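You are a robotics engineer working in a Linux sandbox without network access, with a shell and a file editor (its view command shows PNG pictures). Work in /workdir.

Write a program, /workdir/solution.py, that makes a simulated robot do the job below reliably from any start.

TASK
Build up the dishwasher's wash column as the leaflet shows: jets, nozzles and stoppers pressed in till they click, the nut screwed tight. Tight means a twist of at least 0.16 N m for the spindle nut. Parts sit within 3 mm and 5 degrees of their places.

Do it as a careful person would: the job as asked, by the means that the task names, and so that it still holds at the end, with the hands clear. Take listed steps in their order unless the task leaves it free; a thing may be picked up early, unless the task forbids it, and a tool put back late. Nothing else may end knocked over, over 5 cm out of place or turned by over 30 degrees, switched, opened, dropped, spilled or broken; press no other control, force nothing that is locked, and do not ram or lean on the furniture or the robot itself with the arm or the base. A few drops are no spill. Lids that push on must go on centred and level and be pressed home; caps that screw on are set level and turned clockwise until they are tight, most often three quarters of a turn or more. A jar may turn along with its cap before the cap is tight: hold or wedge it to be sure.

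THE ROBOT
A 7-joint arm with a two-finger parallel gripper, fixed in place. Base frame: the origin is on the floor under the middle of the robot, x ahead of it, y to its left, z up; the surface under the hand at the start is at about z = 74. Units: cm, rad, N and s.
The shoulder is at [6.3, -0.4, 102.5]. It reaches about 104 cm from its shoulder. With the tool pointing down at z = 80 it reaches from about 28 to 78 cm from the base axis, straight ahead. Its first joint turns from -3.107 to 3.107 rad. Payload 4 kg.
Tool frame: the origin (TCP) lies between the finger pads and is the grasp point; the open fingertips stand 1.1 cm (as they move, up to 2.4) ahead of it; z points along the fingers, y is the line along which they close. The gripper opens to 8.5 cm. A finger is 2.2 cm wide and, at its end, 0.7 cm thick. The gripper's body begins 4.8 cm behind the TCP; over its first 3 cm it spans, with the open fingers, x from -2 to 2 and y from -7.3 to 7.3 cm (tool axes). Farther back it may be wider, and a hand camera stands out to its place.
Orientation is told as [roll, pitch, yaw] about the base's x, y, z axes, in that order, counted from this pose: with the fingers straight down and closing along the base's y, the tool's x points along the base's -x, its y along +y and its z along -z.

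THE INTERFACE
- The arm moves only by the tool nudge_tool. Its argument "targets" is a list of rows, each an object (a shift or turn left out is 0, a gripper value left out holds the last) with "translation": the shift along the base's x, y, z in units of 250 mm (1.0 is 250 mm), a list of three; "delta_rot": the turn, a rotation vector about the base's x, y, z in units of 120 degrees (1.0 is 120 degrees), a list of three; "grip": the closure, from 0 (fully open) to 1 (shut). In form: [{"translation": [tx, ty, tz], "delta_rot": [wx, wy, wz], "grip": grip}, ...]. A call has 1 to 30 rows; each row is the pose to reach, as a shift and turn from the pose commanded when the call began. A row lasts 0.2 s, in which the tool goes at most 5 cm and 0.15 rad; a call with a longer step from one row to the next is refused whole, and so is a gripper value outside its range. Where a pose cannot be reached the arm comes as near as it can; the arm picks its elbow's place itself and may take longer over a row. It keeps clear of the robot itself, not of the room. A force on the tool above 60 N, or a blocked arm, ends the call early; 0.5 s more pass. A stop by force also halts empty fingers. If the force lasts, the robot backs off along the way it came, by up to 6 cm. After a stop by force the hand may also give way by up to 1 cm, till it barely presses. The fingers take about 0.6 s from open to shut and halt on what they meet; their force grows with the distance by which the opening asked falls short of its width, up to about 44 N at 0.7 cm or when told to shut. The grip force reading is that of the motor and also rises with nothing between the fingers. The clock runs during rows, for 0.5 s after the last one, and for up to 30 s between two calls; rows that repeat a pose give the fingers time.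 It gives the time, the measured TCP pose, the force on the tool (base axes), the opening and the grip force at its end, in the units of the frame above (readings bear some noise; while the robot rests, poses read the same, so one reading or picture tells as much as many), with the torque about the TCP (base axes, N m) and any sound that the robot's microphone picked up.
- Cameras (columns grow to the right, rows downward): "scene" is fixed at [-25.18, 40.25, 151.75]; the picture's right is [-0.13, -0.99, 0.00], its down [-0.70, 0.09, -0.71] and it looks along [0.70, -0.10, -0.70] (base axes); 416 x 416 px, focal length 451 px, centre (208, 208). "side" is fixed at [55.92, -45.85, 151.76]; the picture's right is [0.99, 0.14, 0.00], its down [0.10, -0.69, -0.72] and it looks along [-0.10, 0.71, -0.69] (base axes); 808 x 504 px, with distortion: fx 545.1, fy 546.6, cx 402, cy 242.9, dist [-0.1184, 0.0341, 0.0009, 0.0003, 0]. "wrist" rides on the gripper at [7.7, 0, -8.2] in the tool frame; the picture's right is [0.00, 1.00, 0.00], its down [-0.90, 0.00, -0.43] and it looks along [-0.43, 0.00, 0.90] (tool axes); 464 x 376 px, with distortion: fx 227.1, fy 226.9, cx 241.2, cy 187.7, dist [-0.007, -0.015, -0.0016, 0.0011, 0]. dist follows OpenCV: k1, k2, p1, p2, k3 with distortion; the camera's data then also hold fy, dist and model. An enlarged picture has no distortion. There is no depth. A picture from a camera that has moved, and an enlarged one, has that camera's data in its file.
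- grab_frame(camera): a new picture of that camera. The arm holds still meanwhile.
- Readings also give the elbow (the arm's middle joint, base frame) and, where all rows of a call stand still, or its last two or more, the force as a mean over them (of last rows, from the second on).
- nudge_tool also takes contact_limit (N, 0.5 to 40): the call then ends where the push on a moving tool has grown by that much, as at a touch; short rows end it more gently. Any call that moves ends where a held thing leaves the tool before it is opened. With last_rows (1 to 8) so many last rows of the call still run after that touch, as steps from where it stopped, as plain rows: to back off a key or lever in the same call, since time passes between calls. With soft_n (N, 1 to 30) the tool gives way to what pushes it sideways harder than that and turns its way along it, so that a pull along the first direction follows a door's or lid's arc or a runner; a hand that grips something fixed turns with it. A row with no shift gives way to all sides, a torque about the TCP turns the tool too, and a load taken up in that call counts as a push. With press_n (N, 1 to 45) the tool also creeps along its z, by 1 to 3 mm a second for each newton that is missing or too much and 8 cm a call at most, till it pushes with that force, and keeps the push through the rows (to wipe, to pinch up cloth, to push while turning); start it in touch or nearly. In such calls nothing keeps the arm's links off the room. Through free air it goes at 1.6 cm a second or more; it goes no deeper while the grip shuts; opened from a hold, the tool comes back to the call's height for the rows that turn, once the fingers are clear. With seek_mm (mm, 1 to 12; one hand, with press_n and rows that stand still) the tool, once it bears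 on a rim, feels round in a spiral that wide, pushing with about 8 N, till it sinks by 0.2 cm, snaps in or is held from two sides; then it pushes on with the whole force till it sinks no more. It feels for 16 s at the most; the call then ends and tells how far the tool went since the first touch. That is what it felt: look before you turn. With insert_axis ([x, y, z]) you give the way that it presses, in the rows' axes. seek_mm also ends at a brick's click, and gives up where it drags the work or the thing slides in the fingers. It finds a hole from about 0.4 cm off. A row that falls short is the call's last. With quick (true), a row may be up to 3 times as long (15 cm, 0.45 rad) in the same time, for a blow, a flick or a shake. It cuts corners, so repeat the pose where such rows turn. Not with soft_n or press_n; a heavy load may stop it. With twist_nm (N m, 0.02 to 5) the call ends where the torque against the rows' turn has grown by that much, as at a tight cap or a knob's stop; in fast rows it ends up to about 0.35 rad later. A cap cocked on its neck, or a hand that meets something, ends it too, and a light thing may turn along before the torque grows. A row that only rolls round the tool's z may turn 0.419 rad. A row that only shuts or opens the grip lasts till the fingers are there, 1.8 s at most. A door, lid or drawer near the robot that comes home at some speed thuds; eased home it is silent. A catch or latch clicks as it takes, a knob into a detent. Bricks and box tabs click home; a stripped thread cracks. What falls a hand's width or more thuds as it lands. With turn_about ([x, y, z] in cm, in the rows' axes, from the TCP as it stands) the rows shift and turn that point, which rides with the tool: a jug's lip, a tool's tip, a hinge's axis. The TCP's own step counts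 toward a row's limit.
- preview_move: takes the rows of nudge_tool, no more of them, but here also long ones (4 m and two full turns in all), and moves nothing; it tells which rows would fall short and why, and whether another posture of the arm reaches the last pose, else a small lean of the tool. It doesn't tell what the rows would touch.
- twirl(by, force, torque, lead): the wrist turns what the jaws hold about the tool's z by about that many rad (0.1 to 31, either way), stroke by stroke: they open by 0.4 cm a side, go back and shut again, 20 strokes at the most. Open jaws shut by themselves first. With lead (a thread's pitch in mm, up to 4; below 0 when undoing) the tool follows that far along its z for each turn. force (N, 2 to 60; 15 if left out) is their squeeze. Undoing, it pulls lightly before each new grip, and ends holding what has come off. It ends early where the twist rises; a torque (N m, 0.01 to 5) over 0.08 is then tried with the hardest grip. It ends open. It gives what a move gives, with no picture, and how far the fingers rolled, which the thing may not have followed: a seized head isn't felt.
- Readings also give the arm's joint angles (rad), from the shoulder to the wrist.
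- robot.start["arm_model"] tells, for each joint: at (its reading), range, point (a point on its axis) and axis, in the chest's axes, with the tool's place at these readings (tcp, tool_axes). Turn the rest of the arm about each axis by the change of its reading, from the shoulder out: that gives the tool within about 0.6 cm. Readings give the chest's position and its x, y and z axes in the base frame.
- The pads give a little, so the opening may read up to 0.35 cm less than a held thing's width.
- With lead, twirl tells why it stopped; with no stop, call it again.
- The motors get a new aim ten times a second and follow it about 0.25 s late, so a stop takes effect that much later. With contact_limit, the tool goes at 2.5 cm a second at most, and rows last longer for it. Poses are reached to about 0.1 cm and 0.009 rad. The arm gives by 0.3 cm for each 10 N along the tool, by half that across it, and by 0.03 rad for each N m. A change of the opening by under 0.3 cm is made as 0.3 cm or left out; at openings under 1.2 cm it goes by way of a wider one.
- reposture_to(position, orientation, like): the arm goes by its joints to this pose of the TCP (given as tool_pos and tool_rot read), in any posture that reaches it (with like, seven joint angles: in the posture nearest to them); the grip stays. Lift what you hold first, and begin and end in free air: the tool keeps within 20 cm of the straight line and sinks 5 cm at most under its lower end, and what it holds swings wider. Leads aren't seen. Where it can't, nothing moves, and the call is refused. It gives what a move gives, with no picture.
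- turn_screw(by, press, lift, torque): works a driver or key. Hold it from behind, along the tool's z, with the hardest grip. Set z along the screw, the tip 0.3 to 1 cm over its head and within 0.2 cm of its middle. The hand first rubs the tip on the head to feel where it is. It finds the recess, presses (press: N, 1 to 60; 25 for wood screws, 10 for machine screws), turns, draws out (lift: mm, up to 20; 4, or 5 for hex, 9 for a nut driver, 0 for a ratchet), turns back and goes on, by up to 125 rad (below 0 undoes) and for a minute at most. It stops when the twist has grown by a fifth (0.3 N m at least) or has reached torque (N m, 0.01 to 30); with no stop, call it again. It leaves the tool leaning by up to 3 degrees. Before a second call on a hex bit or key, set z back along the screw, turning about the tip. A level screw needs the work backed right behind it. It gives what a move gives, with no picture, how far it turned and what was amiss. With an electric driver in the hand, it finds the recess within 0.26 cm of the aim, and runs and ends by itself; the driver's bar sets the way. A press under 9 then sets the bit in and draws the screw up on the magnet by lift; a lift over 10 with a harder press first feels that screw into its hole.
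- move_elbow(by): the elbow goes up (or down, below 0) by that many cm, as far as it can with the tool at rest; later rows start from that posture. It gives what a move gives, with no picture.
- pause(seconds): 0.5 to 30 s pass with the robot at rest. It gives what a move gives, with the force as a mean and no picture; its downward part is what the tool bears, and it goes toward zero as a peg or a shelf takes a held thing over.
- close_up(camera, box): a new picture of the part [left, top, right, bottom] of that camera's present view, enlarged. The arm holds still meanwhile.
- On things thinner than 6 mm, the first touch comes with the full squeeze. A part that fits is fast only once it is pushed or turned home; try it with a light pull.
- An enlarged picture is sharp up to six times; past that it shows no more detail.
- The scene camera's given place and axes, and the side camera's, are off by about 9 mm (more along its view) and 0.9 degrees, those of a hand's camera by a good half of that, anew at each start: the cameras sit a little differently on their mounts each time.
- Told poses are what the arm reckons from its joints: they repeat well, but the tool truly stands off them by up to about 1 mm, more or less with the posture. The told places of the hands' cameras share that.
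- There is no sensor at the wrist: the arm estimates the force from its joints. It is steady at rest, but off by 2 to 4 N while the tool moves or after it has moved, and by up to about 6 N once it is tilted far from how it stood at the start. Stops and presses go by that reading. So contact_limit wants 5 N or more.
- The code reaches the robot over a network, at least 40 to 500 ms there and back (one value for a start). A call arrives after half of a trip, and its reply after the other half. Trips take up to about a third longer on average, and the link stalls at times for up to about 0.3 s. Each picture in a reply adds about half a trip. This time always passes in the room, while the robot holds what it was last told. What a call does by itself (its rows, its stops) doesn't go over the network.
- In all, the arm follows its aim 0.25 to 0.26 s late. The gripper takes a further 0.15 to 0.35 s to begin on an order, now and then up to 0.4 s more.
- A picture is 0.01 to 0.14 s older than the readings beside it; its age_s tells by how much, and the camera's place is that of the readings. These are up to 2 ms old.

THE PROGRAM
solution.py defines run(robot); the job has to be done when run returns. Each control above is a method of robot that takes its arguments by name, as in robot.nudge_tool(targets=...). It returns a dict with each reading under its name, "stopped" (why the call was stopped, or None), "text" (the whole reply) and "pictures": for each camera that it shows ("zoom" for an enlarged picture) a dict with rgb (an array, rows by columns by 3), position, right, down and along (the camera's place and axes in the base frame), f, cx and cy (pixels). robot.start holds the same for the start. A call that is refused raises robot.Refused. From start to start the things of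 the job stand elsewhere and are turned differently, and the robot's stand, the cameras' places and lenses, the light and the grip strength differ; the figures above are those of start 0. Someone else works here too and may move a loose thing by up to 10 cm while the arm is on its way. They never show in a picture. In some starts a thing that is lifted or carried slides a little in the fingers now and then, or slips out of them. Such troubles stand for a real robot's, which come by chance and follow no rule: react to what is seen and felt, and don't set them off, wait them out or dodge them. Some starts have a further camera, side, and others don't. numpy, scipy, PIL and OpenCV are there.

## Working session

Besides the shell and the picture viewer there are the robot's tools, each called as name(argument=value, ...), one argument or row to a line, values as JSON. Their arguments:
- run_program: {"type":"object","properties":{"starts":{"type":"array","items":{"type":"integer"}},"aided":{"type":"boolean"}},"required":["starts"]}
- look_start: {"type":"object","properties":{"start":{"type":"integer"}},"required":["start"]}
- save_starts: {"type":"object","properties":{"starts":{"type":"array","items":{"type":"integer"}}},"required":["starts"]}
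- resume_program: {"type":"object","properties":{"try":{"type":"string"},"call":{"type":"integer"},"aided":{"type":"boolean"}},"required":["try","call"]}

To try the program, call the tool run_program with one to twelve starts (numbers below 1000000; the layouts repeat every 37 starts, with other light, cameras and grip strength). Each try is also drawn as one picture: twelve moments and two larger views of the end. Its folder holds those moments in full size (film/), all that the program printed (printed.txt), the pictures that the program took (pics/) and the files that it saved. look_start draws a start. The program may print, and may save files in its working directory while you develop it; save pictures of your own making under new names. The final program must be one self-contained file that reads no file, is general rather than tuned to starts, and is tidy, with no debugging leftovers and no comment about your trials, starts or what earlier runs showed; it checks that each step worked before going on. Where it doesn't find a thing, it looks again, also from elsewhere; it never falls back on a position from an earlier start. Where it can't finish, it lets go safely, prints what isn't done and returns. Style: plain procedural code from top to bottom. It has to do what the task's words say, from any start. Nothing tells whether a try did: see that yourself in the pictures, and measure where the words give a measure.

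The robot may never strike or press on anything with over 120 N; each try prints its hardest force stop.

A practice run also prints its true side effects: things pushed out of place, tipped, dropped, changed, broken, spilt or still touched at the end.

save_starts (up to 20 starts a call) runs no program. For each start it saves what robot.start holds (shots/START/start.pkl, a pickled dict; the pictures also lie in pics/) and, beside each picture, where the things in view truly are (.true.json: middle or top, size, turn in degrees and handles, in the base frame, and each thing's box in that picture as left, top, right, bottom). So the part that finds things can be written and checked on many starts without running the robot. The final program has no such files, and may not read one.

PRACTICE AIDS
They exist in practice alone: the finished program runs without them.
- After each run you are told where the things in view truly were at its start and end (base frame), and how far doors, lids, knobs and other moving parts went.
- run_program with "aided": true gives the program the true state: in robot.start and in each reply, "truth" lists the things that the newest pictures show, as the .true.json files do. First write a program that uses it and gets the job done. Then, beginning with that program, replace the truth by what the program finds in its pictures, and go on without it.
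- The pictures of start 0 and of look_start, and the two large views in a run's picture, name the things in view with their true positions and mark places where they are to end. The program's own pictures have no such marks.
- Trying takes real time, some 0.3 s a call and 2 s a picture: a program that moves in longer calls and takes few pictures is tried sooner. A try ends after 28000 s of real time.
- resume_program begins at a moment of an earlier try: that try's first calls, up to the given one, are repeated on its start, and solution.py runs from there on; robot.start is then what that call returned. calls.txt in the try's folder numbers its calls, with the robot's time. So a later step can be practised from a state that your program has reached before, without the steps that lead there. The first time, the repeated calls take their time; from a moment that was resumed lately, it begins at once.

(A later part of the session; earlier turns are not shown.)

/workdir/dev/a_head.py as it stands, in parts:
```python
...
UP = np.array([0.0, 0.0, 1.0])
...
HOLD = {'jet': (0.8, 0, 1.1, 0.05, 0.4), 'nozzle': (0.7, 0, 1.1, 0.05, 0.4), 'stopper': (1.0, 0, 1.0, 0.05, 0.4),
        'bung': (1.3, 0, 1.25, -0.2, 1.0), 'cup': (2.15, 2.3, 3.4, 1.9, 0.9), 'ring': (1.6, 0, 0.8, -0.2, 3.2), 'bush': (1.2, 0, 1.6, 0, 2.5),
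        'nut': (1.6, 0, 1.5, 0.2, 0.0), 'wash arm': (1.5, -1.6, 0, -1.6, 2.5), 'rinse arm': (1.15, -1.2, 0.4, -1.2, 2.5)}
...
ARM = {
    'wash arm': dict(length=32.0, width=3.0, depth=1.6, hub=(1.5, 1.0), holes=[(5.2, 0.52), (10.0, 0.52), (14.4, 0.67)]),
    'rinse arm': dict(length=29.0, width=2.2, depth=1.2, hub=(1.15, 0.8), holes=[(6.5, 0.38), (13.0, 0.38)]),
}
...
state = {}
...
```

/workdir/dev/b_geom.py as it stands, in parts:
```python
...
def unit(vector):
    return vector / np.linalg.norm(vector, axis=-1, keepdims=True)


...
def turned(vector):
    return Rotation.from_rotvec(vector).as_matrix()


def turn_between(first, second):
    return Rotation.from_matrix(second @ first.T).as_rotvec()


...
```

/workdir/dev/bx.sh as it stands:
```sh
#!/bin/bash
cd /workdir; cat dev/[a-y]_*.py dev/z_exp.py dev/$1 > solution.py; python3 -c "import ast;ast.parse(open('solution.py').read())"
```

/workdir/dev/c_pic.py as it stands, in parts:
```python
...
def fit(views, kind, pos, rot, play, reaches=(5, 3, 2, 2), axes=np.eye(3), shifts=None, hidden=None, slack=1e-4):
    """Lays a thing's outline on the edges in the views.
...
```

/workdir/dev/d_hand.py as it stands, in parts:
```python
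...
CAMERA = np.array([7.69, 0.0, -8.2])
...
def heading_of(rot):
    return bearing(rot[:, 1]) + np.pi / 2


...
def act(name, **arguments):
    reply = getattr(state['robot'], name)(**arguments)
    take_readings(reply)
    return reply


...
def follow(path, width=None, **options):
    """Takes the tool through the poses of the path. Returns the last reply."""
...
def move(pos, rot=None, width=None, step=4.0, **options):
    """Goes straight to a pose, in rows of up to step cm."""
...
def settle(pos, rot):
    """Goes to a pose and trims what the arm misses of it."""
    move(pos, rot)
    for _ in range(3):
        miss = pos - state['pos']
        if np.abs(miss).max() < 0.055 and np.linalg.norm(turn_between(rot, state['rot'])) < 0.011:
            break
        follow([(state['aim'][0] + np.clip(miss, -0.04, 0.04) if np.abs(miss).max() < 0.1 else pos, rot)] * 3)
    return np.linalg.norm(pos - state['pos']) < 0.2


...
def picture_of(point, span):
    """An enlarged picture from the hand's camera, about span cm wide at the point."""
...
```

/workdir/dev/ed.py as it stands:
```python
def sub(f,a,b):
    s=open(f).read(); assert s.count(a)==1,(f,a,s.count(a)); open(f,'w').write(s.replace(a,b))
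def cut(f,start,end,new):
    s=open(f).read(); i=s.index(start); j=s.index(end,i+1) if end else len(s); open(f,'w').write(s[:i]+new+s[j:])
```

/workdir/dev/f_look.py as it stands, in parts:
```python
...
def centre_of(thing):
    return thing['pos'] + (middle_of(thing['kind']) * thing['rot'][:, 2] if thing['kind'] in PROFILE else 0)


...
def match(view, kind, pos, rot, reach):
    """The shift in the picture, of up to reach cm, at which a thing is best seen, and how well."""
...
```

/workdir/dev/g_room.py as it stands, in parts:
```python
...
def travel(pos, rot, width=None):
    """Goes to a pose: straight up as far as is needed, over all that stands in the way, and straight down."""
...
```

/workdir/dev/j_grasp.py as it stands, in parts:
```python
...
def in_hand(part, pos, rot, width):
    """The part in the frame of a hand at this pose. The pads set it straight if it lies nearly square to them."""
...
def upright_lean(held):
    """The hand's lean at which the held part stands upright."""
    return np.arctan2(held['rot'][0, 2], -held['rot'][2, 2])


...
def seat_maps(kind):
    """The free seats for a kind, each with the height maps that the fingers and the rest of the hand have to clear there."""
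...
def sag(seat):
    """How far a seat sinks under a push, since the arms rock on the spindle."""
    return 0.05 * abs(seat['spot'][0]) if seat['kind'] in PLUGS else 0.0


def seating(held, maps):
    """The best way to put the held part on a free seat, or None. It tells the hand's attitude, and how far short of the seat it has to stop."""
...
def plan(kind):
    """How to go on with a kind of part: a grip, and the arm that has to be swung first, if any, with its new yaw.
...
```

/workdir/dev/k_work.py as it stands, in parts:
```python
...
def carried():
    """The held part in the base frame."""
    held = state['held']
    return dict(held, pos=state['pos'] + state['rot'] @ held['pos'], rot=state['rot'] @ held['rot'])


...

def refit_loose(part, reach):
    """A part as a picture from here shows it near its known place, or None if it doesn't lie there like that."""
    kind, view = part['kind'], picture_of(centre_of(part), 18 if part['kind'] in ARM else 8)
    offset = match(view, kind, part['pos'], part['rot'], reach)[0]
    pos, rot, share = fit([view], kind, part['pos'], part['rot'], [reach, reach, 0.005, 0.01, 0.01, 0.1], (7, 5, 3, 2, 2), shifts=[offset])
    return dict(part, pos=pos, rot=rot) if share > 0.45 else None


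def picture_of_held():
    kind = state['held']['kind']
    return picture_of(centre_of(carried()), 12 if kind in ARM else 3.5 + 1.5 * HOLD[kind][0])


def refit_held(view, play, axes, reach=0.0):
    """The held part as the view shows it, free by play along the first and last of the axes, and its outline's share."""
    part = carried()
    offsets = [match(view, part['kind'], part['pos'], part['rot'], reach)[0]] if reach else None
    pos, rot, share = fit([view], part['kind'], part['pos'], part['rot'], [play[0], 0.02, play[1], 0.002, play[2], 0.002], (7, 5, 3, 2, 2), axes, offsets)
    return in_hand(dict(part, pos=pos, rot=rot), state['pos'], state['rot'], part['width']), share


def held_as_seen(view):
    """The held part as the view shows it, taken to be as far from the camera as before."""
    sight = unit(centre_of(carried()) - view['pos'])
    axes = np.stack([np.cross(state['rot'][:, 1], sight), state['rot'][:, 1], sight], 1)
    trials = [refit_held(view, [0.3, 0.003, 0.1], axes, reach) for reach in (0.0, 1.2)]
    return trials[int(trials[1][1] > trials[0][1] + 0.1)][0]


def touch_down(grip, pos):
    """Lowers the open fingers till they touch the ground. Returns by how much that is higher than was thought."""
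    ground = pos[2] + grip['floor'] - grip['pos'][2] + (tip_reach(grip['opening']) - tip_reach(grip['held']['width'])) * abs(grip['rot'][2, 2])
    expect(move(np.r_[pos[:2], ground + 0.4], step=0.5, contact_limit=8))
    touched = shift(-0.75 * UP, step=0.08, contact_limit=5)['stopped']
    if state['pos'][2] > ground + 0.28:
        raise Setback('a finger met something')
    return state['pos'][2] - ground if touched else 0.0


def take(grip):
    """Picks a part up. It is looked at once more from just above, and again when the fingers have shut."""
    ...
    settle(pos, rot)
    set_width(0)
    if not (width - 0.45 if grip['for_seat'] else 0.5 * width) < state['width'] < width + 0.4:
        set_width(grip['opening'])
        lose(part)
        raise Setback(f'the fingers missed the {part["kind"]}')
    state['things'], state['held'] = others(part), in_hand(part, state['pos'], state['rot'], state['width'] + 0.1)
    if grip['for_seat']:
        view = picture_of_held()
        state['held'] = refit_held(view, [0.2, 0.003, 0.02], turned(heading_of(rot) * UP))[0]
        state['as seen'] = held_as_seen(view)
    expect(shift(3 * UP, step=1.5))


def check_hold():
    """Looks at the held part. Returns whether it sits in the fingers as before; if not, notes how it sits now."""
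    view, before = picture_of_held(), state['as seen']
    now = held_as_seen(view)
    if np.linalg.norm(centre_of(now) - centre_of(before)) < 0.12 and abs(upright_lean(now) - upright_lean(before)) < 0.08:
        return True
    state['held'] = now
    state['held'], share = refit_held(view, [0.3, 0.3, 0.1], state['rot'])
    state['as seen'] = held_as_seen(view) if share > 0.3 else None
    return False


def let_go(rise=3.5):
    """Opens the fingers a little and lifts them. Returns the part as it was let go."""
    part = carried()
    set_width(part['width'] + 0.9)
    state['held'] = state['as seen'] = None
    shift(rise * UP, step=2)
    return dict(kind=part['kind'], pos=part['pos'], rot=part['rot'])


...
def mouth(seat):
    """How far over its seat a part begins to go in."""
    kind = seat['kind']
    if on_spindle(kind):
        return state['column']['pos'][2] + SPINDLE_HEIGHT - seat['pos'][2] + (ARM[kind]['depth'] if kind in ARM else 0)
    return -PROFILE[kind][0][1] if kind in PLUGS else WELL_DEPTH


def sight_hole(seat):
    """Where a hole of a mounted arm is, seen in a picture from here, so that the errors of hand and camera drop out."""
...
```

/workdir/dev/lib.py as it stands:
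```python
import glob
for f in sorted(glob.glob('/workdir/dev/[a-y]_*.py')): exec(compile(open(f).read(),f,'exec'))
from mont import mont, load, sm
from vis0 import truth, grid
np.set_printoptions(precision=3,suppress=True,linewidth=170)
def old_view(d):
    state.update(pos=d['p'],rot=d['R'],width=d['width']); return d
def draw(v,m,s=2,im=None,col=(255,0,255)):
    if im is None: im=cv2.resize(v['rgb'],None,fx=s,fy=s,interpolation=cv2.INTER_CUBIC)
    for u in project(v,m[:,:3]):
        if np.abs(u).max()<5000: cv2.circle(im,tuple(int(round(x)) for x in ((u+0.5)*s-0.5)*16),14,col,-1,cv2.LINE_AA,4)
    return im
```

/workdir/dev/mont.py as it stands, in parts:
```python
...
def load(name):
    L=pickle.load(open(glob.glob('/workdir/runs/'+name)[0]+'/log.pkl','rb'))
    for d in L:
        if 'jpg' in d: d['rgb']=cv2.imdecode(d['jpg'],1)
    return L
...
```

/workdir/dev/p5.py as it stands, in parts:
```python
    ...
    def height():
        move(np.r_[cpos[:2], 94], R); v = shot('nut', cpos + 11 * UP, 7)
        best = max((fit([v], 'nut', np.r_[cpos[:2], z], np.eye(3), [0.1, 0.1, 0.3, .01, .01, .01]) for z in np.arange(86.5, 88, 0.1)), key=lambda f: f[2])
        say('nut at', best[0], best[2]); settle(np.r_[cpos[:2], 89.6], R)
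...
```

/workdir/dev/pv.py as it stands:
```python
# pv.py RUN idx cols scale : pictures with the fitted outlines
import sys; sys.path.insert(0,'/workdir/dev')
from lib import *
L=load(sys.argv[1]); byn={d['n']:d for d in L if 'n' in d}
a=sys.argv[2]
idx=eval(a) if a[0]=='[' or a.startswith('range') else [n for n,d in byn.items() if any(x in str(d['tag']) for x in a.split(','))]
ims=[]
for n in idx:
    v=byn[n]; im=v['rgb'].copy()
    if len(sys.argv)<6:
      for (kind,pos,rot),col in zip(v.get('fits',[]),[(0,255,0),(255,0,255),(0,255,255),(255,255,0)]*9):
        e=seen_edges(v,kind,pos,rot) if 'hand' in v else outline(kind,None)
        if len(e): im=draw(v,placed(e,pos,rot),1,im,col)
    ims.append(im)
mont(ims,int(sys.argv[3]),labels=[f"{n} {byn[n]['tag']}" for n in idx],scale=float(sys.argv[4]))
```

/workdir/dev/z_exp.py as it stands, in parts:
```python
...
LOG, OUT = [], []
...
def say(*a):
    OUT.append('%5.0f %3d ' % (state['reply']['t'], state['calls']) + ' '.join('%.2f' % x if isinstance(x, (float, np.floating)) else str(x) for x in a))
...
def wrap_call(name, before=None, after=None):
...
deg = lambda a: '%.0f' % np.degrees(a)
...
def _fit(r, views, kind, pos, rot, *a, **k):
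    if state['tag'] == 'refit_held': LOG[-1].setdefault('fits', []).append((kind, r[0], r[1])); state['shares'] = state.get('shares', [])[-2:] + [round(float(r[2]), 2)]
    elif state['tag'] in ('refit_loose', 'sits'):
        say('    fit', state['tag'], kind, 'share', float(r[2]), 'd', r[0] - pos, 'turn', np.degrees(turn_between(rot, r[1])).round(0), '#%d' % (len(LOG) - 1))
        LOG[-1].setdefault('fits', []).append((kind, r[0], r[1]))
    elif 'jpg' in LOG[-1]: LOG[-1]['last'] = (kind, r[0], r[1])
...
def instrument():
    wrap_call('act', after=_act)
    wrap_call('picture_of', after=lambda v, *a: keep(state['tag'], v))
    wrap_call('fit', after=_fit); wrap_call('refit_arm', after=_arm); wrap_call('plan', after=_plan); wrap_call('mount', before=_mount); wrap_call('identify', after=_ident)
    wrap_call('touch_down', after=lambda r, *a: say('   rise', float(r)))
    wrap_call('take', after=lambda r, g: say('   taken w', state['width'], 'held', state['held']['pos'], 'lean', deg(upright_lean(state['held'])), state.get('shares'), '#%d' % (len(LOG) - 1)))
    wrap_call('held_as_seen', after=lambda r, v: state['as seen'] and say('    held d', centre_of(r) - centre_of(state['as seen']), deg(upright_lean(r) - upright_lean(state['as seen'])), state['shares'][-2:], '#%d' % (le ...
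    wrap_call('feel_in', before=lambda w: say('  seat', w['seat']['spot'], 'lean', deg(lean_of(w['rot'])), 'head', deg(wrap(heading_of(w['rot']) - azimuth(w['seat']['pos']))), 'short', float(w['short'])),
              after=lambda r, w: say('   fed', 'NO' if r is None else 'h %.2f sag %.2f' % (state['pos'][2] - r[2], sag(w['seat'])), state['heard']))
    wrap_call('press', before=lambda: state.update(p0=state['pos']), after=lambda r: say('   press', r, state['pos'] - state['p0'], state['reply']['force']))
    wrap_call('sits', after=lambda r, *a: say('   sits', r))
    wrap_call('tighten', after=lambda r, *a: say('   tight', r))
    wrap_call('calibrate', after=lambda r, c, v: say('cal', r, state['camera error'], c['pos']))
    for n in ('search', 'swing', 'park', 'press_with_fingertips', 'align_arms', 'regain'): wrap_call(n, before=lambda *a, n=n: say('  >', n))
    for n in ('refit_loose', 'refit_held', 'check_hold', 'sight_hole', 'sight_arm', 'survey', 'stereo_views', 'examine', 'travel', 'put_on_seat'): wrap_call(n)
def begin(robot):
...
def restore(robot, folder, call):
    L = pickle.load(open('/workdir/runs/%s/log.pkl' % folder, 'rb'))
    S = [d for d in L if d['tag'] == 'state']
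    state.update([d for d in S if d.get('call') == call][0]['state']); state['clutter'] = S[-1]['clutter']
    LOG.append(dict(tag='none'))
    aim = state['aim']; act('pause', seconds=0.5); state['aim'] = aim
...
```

```bash
cd /workdir/dev; python3 - <<'E'
from ed import *
cut('k_work.py','def refit_loose(','def touch_down(','''def at_height(part, height, view):
    """The part, slid along the view's line of sight till its centre is at this height. One picture tells distance poorly."""
    sight = centre_of(part) - view['pos']
    return dict(part, pos=part['pos'] + sight * (height - centre_of(part)[2]) / sight[2])


def refit_loose(part, reach):
    """A part as a picture from here shows it near its known place, or None if it doesn't lie there like that."""
    kind, view = part['kind'], picture_of(centre_of(part), 18 if part['kind'] in ARM else 8)
    offset = match(view, kind, part['pos'], part['rot'], reach)[0]
    pos, rot, share = fit([view], kind, part['pos'], part['rot'], [reach, reach, 0.2, 0.01, 0.01, 0.1], (7, 5, 3, 2, 2), shifts=[offset])
    return at_height(dict(part, pos=pos, rot=rot), centre_of(part)[2], view) if share > 0.45 else None


def sight_held():
    """The held part as a picture shows it in the base frame, the share of its outline that is seen, and the picture."""
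    part = carried()
    kind, view = part['kind'], picture_of(centre_of(part), 12 if part['kind'] in ARM else 3.5 + 1.5 * HOLD[part['kind']][0])
    part = dict(part, pos=state['pos'] + state['rot'] @ (state['as seen'] or state['held'])['pos'], rot=carried()['rot'])
    trials = [fit([view], kind, part['pos'], part['rot'], [0.3, 0.05, 0.3, 0.002, 0.1, 0.002], (7, 5, 3, 2, 2), state['rot'], shifts)
              for shifts in (None, [match(view, kind, part['pos'], part['rot'], 1.2)[0]])]
    pos, rot, share = trials[int(trials[1][2] > trials[0][2] + 0.05)]
    return dict(part, pos=pos, rot=rot), share, view


def in_fingers(part):
    return in_hand(part, state['pos'], state['rot'], part['width'])


''')
sub('k_work.py','''        view = picture_of_held()
        state['held'] = refit_held(view, [0.2, 0.003, 0.02], turned(heading_of(rot) * UP))[0]
        state['as seen'] = held_as_seen(view)
''','''        seen, _, view = sight_held()
        state['held'], state['as seen'] = in_fingers(at_height(seen, centre_of(part)[2], view)), in_fingers(seen)
''')
cut('k_work.py','def check_hold(','def let_go(','''def check_hold():
    """Looks at the held part. Returns whether it sits in the fingers as before; if not, notes how it sits now."""
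    seen, share, _ = sight_held()
    now, before = in_fingers(seen), state['as seen']
    slide, sight = centre_of(now) - centre_of(before), unit(centre_of(before) - CAMERA)
    if np.linalg.norm(slide - 0.7 * (slide @ sight) * sight) < 0.1 and abs(upright_lean(now) - upright_lean(before)) < 0.08:
        return True
    state['held'] = dict(now, pos=now['pos'] + centre_of(state['held']) - centre_of(before))
    state['as seen'] = now if share > 0.3 else None
    return False


''')
sub('d_hand.py','''        follow([(state['aim'][0] + np.clip(miss, -0.04, 0.04) if np.abs(miss).max() < 0.1 else pos, rot)] * 3)
''','''        if np.abs(miss).max() < 0.1 and np.linalg.norm(turn_between(rot, state['aim'][1])) < 0.1:
            follow([(state['aim'][0] + np.clip(miss, -0.04, 0.04), rot)] * 3)
        else:
            move(pos, rot)
''')
sub('z_exp.py',"if state['tag'] == 'refit_held':","if state['tag'] == 'sight_held':")
sub('z_exp.py',"""    wrap_call('held_as_seen', after=lambda r, v: state['as seen'] and say('    held d', centre_of(r) - centre_of(state['as seen']), deg(upright_lean(r) - upright_lean(state['as seen'])), state['shares'][-2:], '#%d' % (len(LOG) - 1)))""",
"""    wrap_call('sight_held', after=lambda r: say('    held d', centre_of(in_fingers(r[0])) - centre_of(state['as seen'] or state['held']), 'y %.2f' % ((r[0]['pos'] - state['pos']) @ state['rot'][:, 1]), deg(upright_lean(in_fingers(r[0])) - upright_lean(state['as seen'] or state['held'])), state['shares'][-2:], '#%d' % (len(LOG) - 1)))""")
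sub('z_exp.py',"'refit_loose', 'refit_held', 'check_hold', ","'refit_loose', ")
sub('z_exp.py',"after=lambda r, w: say('   fed', 'NO' if r is None else 'h %.2f sag %.2f' % (state['pos'][2] - r[2], sag(w['seat'])), state['heard']))","after=lambda r, w: say('   fed', 'NO' if r is None else 'h %.2f sag %.2f' % (state['pos'][2] - r[2], sag(w['seat'])), state['heard']))")
E
cat > p13.py <<'E'
def experiment(robot):
    restore(robot, '016_start0', 599)
    S = pickle.load(open('/workdir/runs/017_start0/log.pkl', 'rb'))[-1]['state']
    state['offsets'] = [np.median(S['offsets'], 0)] * 5; state['camera error'] = S['camera error']
    act('pause', seconds=0.5)
    state['limit'] = 9999
    grip, arm, yaw = plan('nozzle')
    take(grip)
    way = seating(state['held'], seat_maps('nozzle'))
    seat, rot = way['seat'], way['rot']
    over = seat['pos'] - rot @ state['held']['pos'] + (mouth(seat) + 1.5) * UP
    travel(over, rot)
    A = turned(heading_of(rot) * UP)
    for ahead, aside in [(0, 0), (0, 0), (0.1, 0), (-0.1, 0), (0, 0.1), (0, -0.1), (0.2, 0), (-0.2, 0), (0, 0.2), (0, -0.2), (0.3, 0), (-0.3, 0)]:
        check_hold()
        place = sight_hole(seat)
        pos = place - rot @ state['held']['pos'] + A @ [ahead, aside, 0]
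        settle(pos + (mouth(seat) + 0.4) * UP, rot)
        say('TRIAL', ahead, aside, 'err', (state['pos'] - pos) @ A, np.degrees(turn_between(rot, state['rot'])))
        state['tag'] = 'pre'; picture_of(place, 5); say('  pre', (state['pos'] - pos) @ A, '#%d' % (len(LOG) - 1))
        move(np.r_[state['aim'][0][:2], pos[2] + 0.3], step=0.15)
        state['tag'] = 'mid'; picture_of(place, 5); say('  mid', (state['pos'] - pos) @ A, state['reply']['force'])
        move(np.r_[state['aim'][0][:2], pos[2] - 1.2], step=0.2, contact_limit=7)
        state['tag'] = 'end'; picture_of(place, 5); say('  end', (state['pos'] - pos) @ A, state['reply']['force'], state['heard'])
        if 'snap' in state['heard']: break
        move(np.r_[state['pos'][:2], over[2]], rot, step=0.3)
E
./bx.sh p13.py
```

```text
(no output)
```

resume_program(
  try="016_start0",
  call=599,
)

```text
start 0: the program ran to its end; ended at 885 s after 27 calls; force stops 0; side effects: none; picture: runs/019_start0/film.png
truly, at the start (base frame, cm): wash column middle [47.8, 27.4, 81.1], turned -149.0 degrees; filter cup middle [43.0, 50.9, 76.1], turned -135.0 degrees; filter cup middle [68.7, 26.2, 76.1], turned 156.0 degrees; drain bung middle [72.8, 19.1, 76.2], turned -45.0 degrees; slip ring middle [25.4, 33.2, 74.8], turned -45.0 degrees; slip ring middle [55.4, 9.6, 74.8], turned 82.0 degrees; spacer bush middle [31.7, 37.2, 75.2], turned 13.0 degrees; wash arm middle [24.4, 51.3, 76.5], turned 45.0 degrees; rinse arm middle [78.0, 14.7, 76.2], turned -142.0 degrees; wash jet middle [12.6, 46.7, 74.8], turned 125.0 degrees; wash jet middle [19.1, 35.5, 75.2], turned 27.0 degrees; wash jet middle [27.6, 44.6, 75.7], turned -45.0 degrees; wash jet middle [18.4, 52.6, 74.8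], turned -125.0 degrees; arm stopper middle [36.3, 49.1, 75.4], turned 53.0 degrees; arm stopper middle [38.2, 55.2, 75.6], turned -45.0 degrees; rinse nozzle middle [63.4, 0.0, 75.1], turned 143.0 degrees
truly, at the end (base frame, cm): wash column middle [47.8, 27.4, 81.1], turned -149.0 degrees; filter cup middle [53.8, 29.7, 76.5], turned -172.0 degrees; filter cup middle [43.1, 23.3, 76.5], turned 93.0 degrees; drain bung middle [45.3, 31.3, 76.6], turned -32.0 degrees; slip ring middle [25.4, 33.3, 74.8], turned -45.0 degrees; slip ring middle [47.8, 27.5, 79.4], turned 62.0 degrees; spacer bush middle [47.8, 27.4, 83.2], turned -76.0 degrees; wash arm middle [47.8, 27.5, 81.1], turned 33.0 degrees; rinse arm middle [47.8, 27.4, 85.0], turned 133.0 degrees; wash jet middle [52.2, 30.3, 81.7], turned -71.0 degrees; wash jet middle [43.5, 24.7, 81.7], turned 58.0 degrees; wash jet middle [56.3, 32.8, 81.7], turned -59.0 degrees; wash jet middle [39.4, 22.1, 81.7], turned 160.0 degrees; arm stopper middle [35.6, 19.6, 81.7], turned -48.0 degrees; arm stopper middle [60.0, 35.3, 81.7], turned -12.0 degrees; rinse nozzle middle [63.4, 0.0, 75.1], turned 143.0 degrees
  883 624 ENDED Setback('the rinse arm has turned')
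```

```bash
cd /workdir; cat runs/019_start0/out.txt | cut -c1-190; python3 dev/pv.py 019_start0 "range(1,11)" 4 0.8
```

```text
  856 601   plan nozzle seat [66.48 12.88 75.69] tilt 0 lean 0 0 head 18 w 1.40 2.80 cost 0.55 0.00 short 0 
  860 603     fit refit_loose nozzle share 0.93 d [ 0.   -0.02  0.14] turn [0. 0. 0.] #1
  866 608     held d [ 0.1   0.   -0.16] y -0.01 -0 [0.75, 0.75] #2
  867 609    taken w 1.40 held [0.01 0.   2.57] lean -0 [0.96, 0.75, 0.75] #2
  870 612     held d [-0.01  0.    0.02] y -0.01 0 [0.73, 0.73] #3
  870 613     arm rinse arm share 0.84 d [-0.06 -0.05  0.01] dyaw -0.14 off -0.65 #4
  872 614 TRIAL 0 0 err [-0.05 -0.01  1.21] [ 0.09  0.08 -0.49]
  872 615   pre [-0.08  0.03  1.19] #5
  874 617   mid [-0.05  0.01  0.29] [0.5, 0.5, 1.1]
  877 619   end [-0.08  0.02 -1.22] [0.4, 0.2, 1.3] 
  880 621     held d [-0.01  0.    0.01] y -0.01 -1 [0.78, 0.78] #8
  880 622     arm rinse arm share 0.21 d [-0.01  0.02  0.  ] dyaw -4.83 off -5.48 #9
  883 623    .sight_arm  p [41.34, 23.25, 110.04] F [1.0, 0.1, 0.3] w 8.50 0.10 stop  thud
  883 624     arm rinse arm share 0.76 d [0. 0. 0.] dyaw 12.31 off 11.66 #10
  883 624 !! SETBACK in sight_hole the rinse arm has turned [ 41.38  23.34 110.03] w 8.50 [0.545, 0.264, -0.049, 1.375, 0.014, 1.503, -0.01] #11
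  883 624 ENDED Setback('the rinse arm has turned')
```

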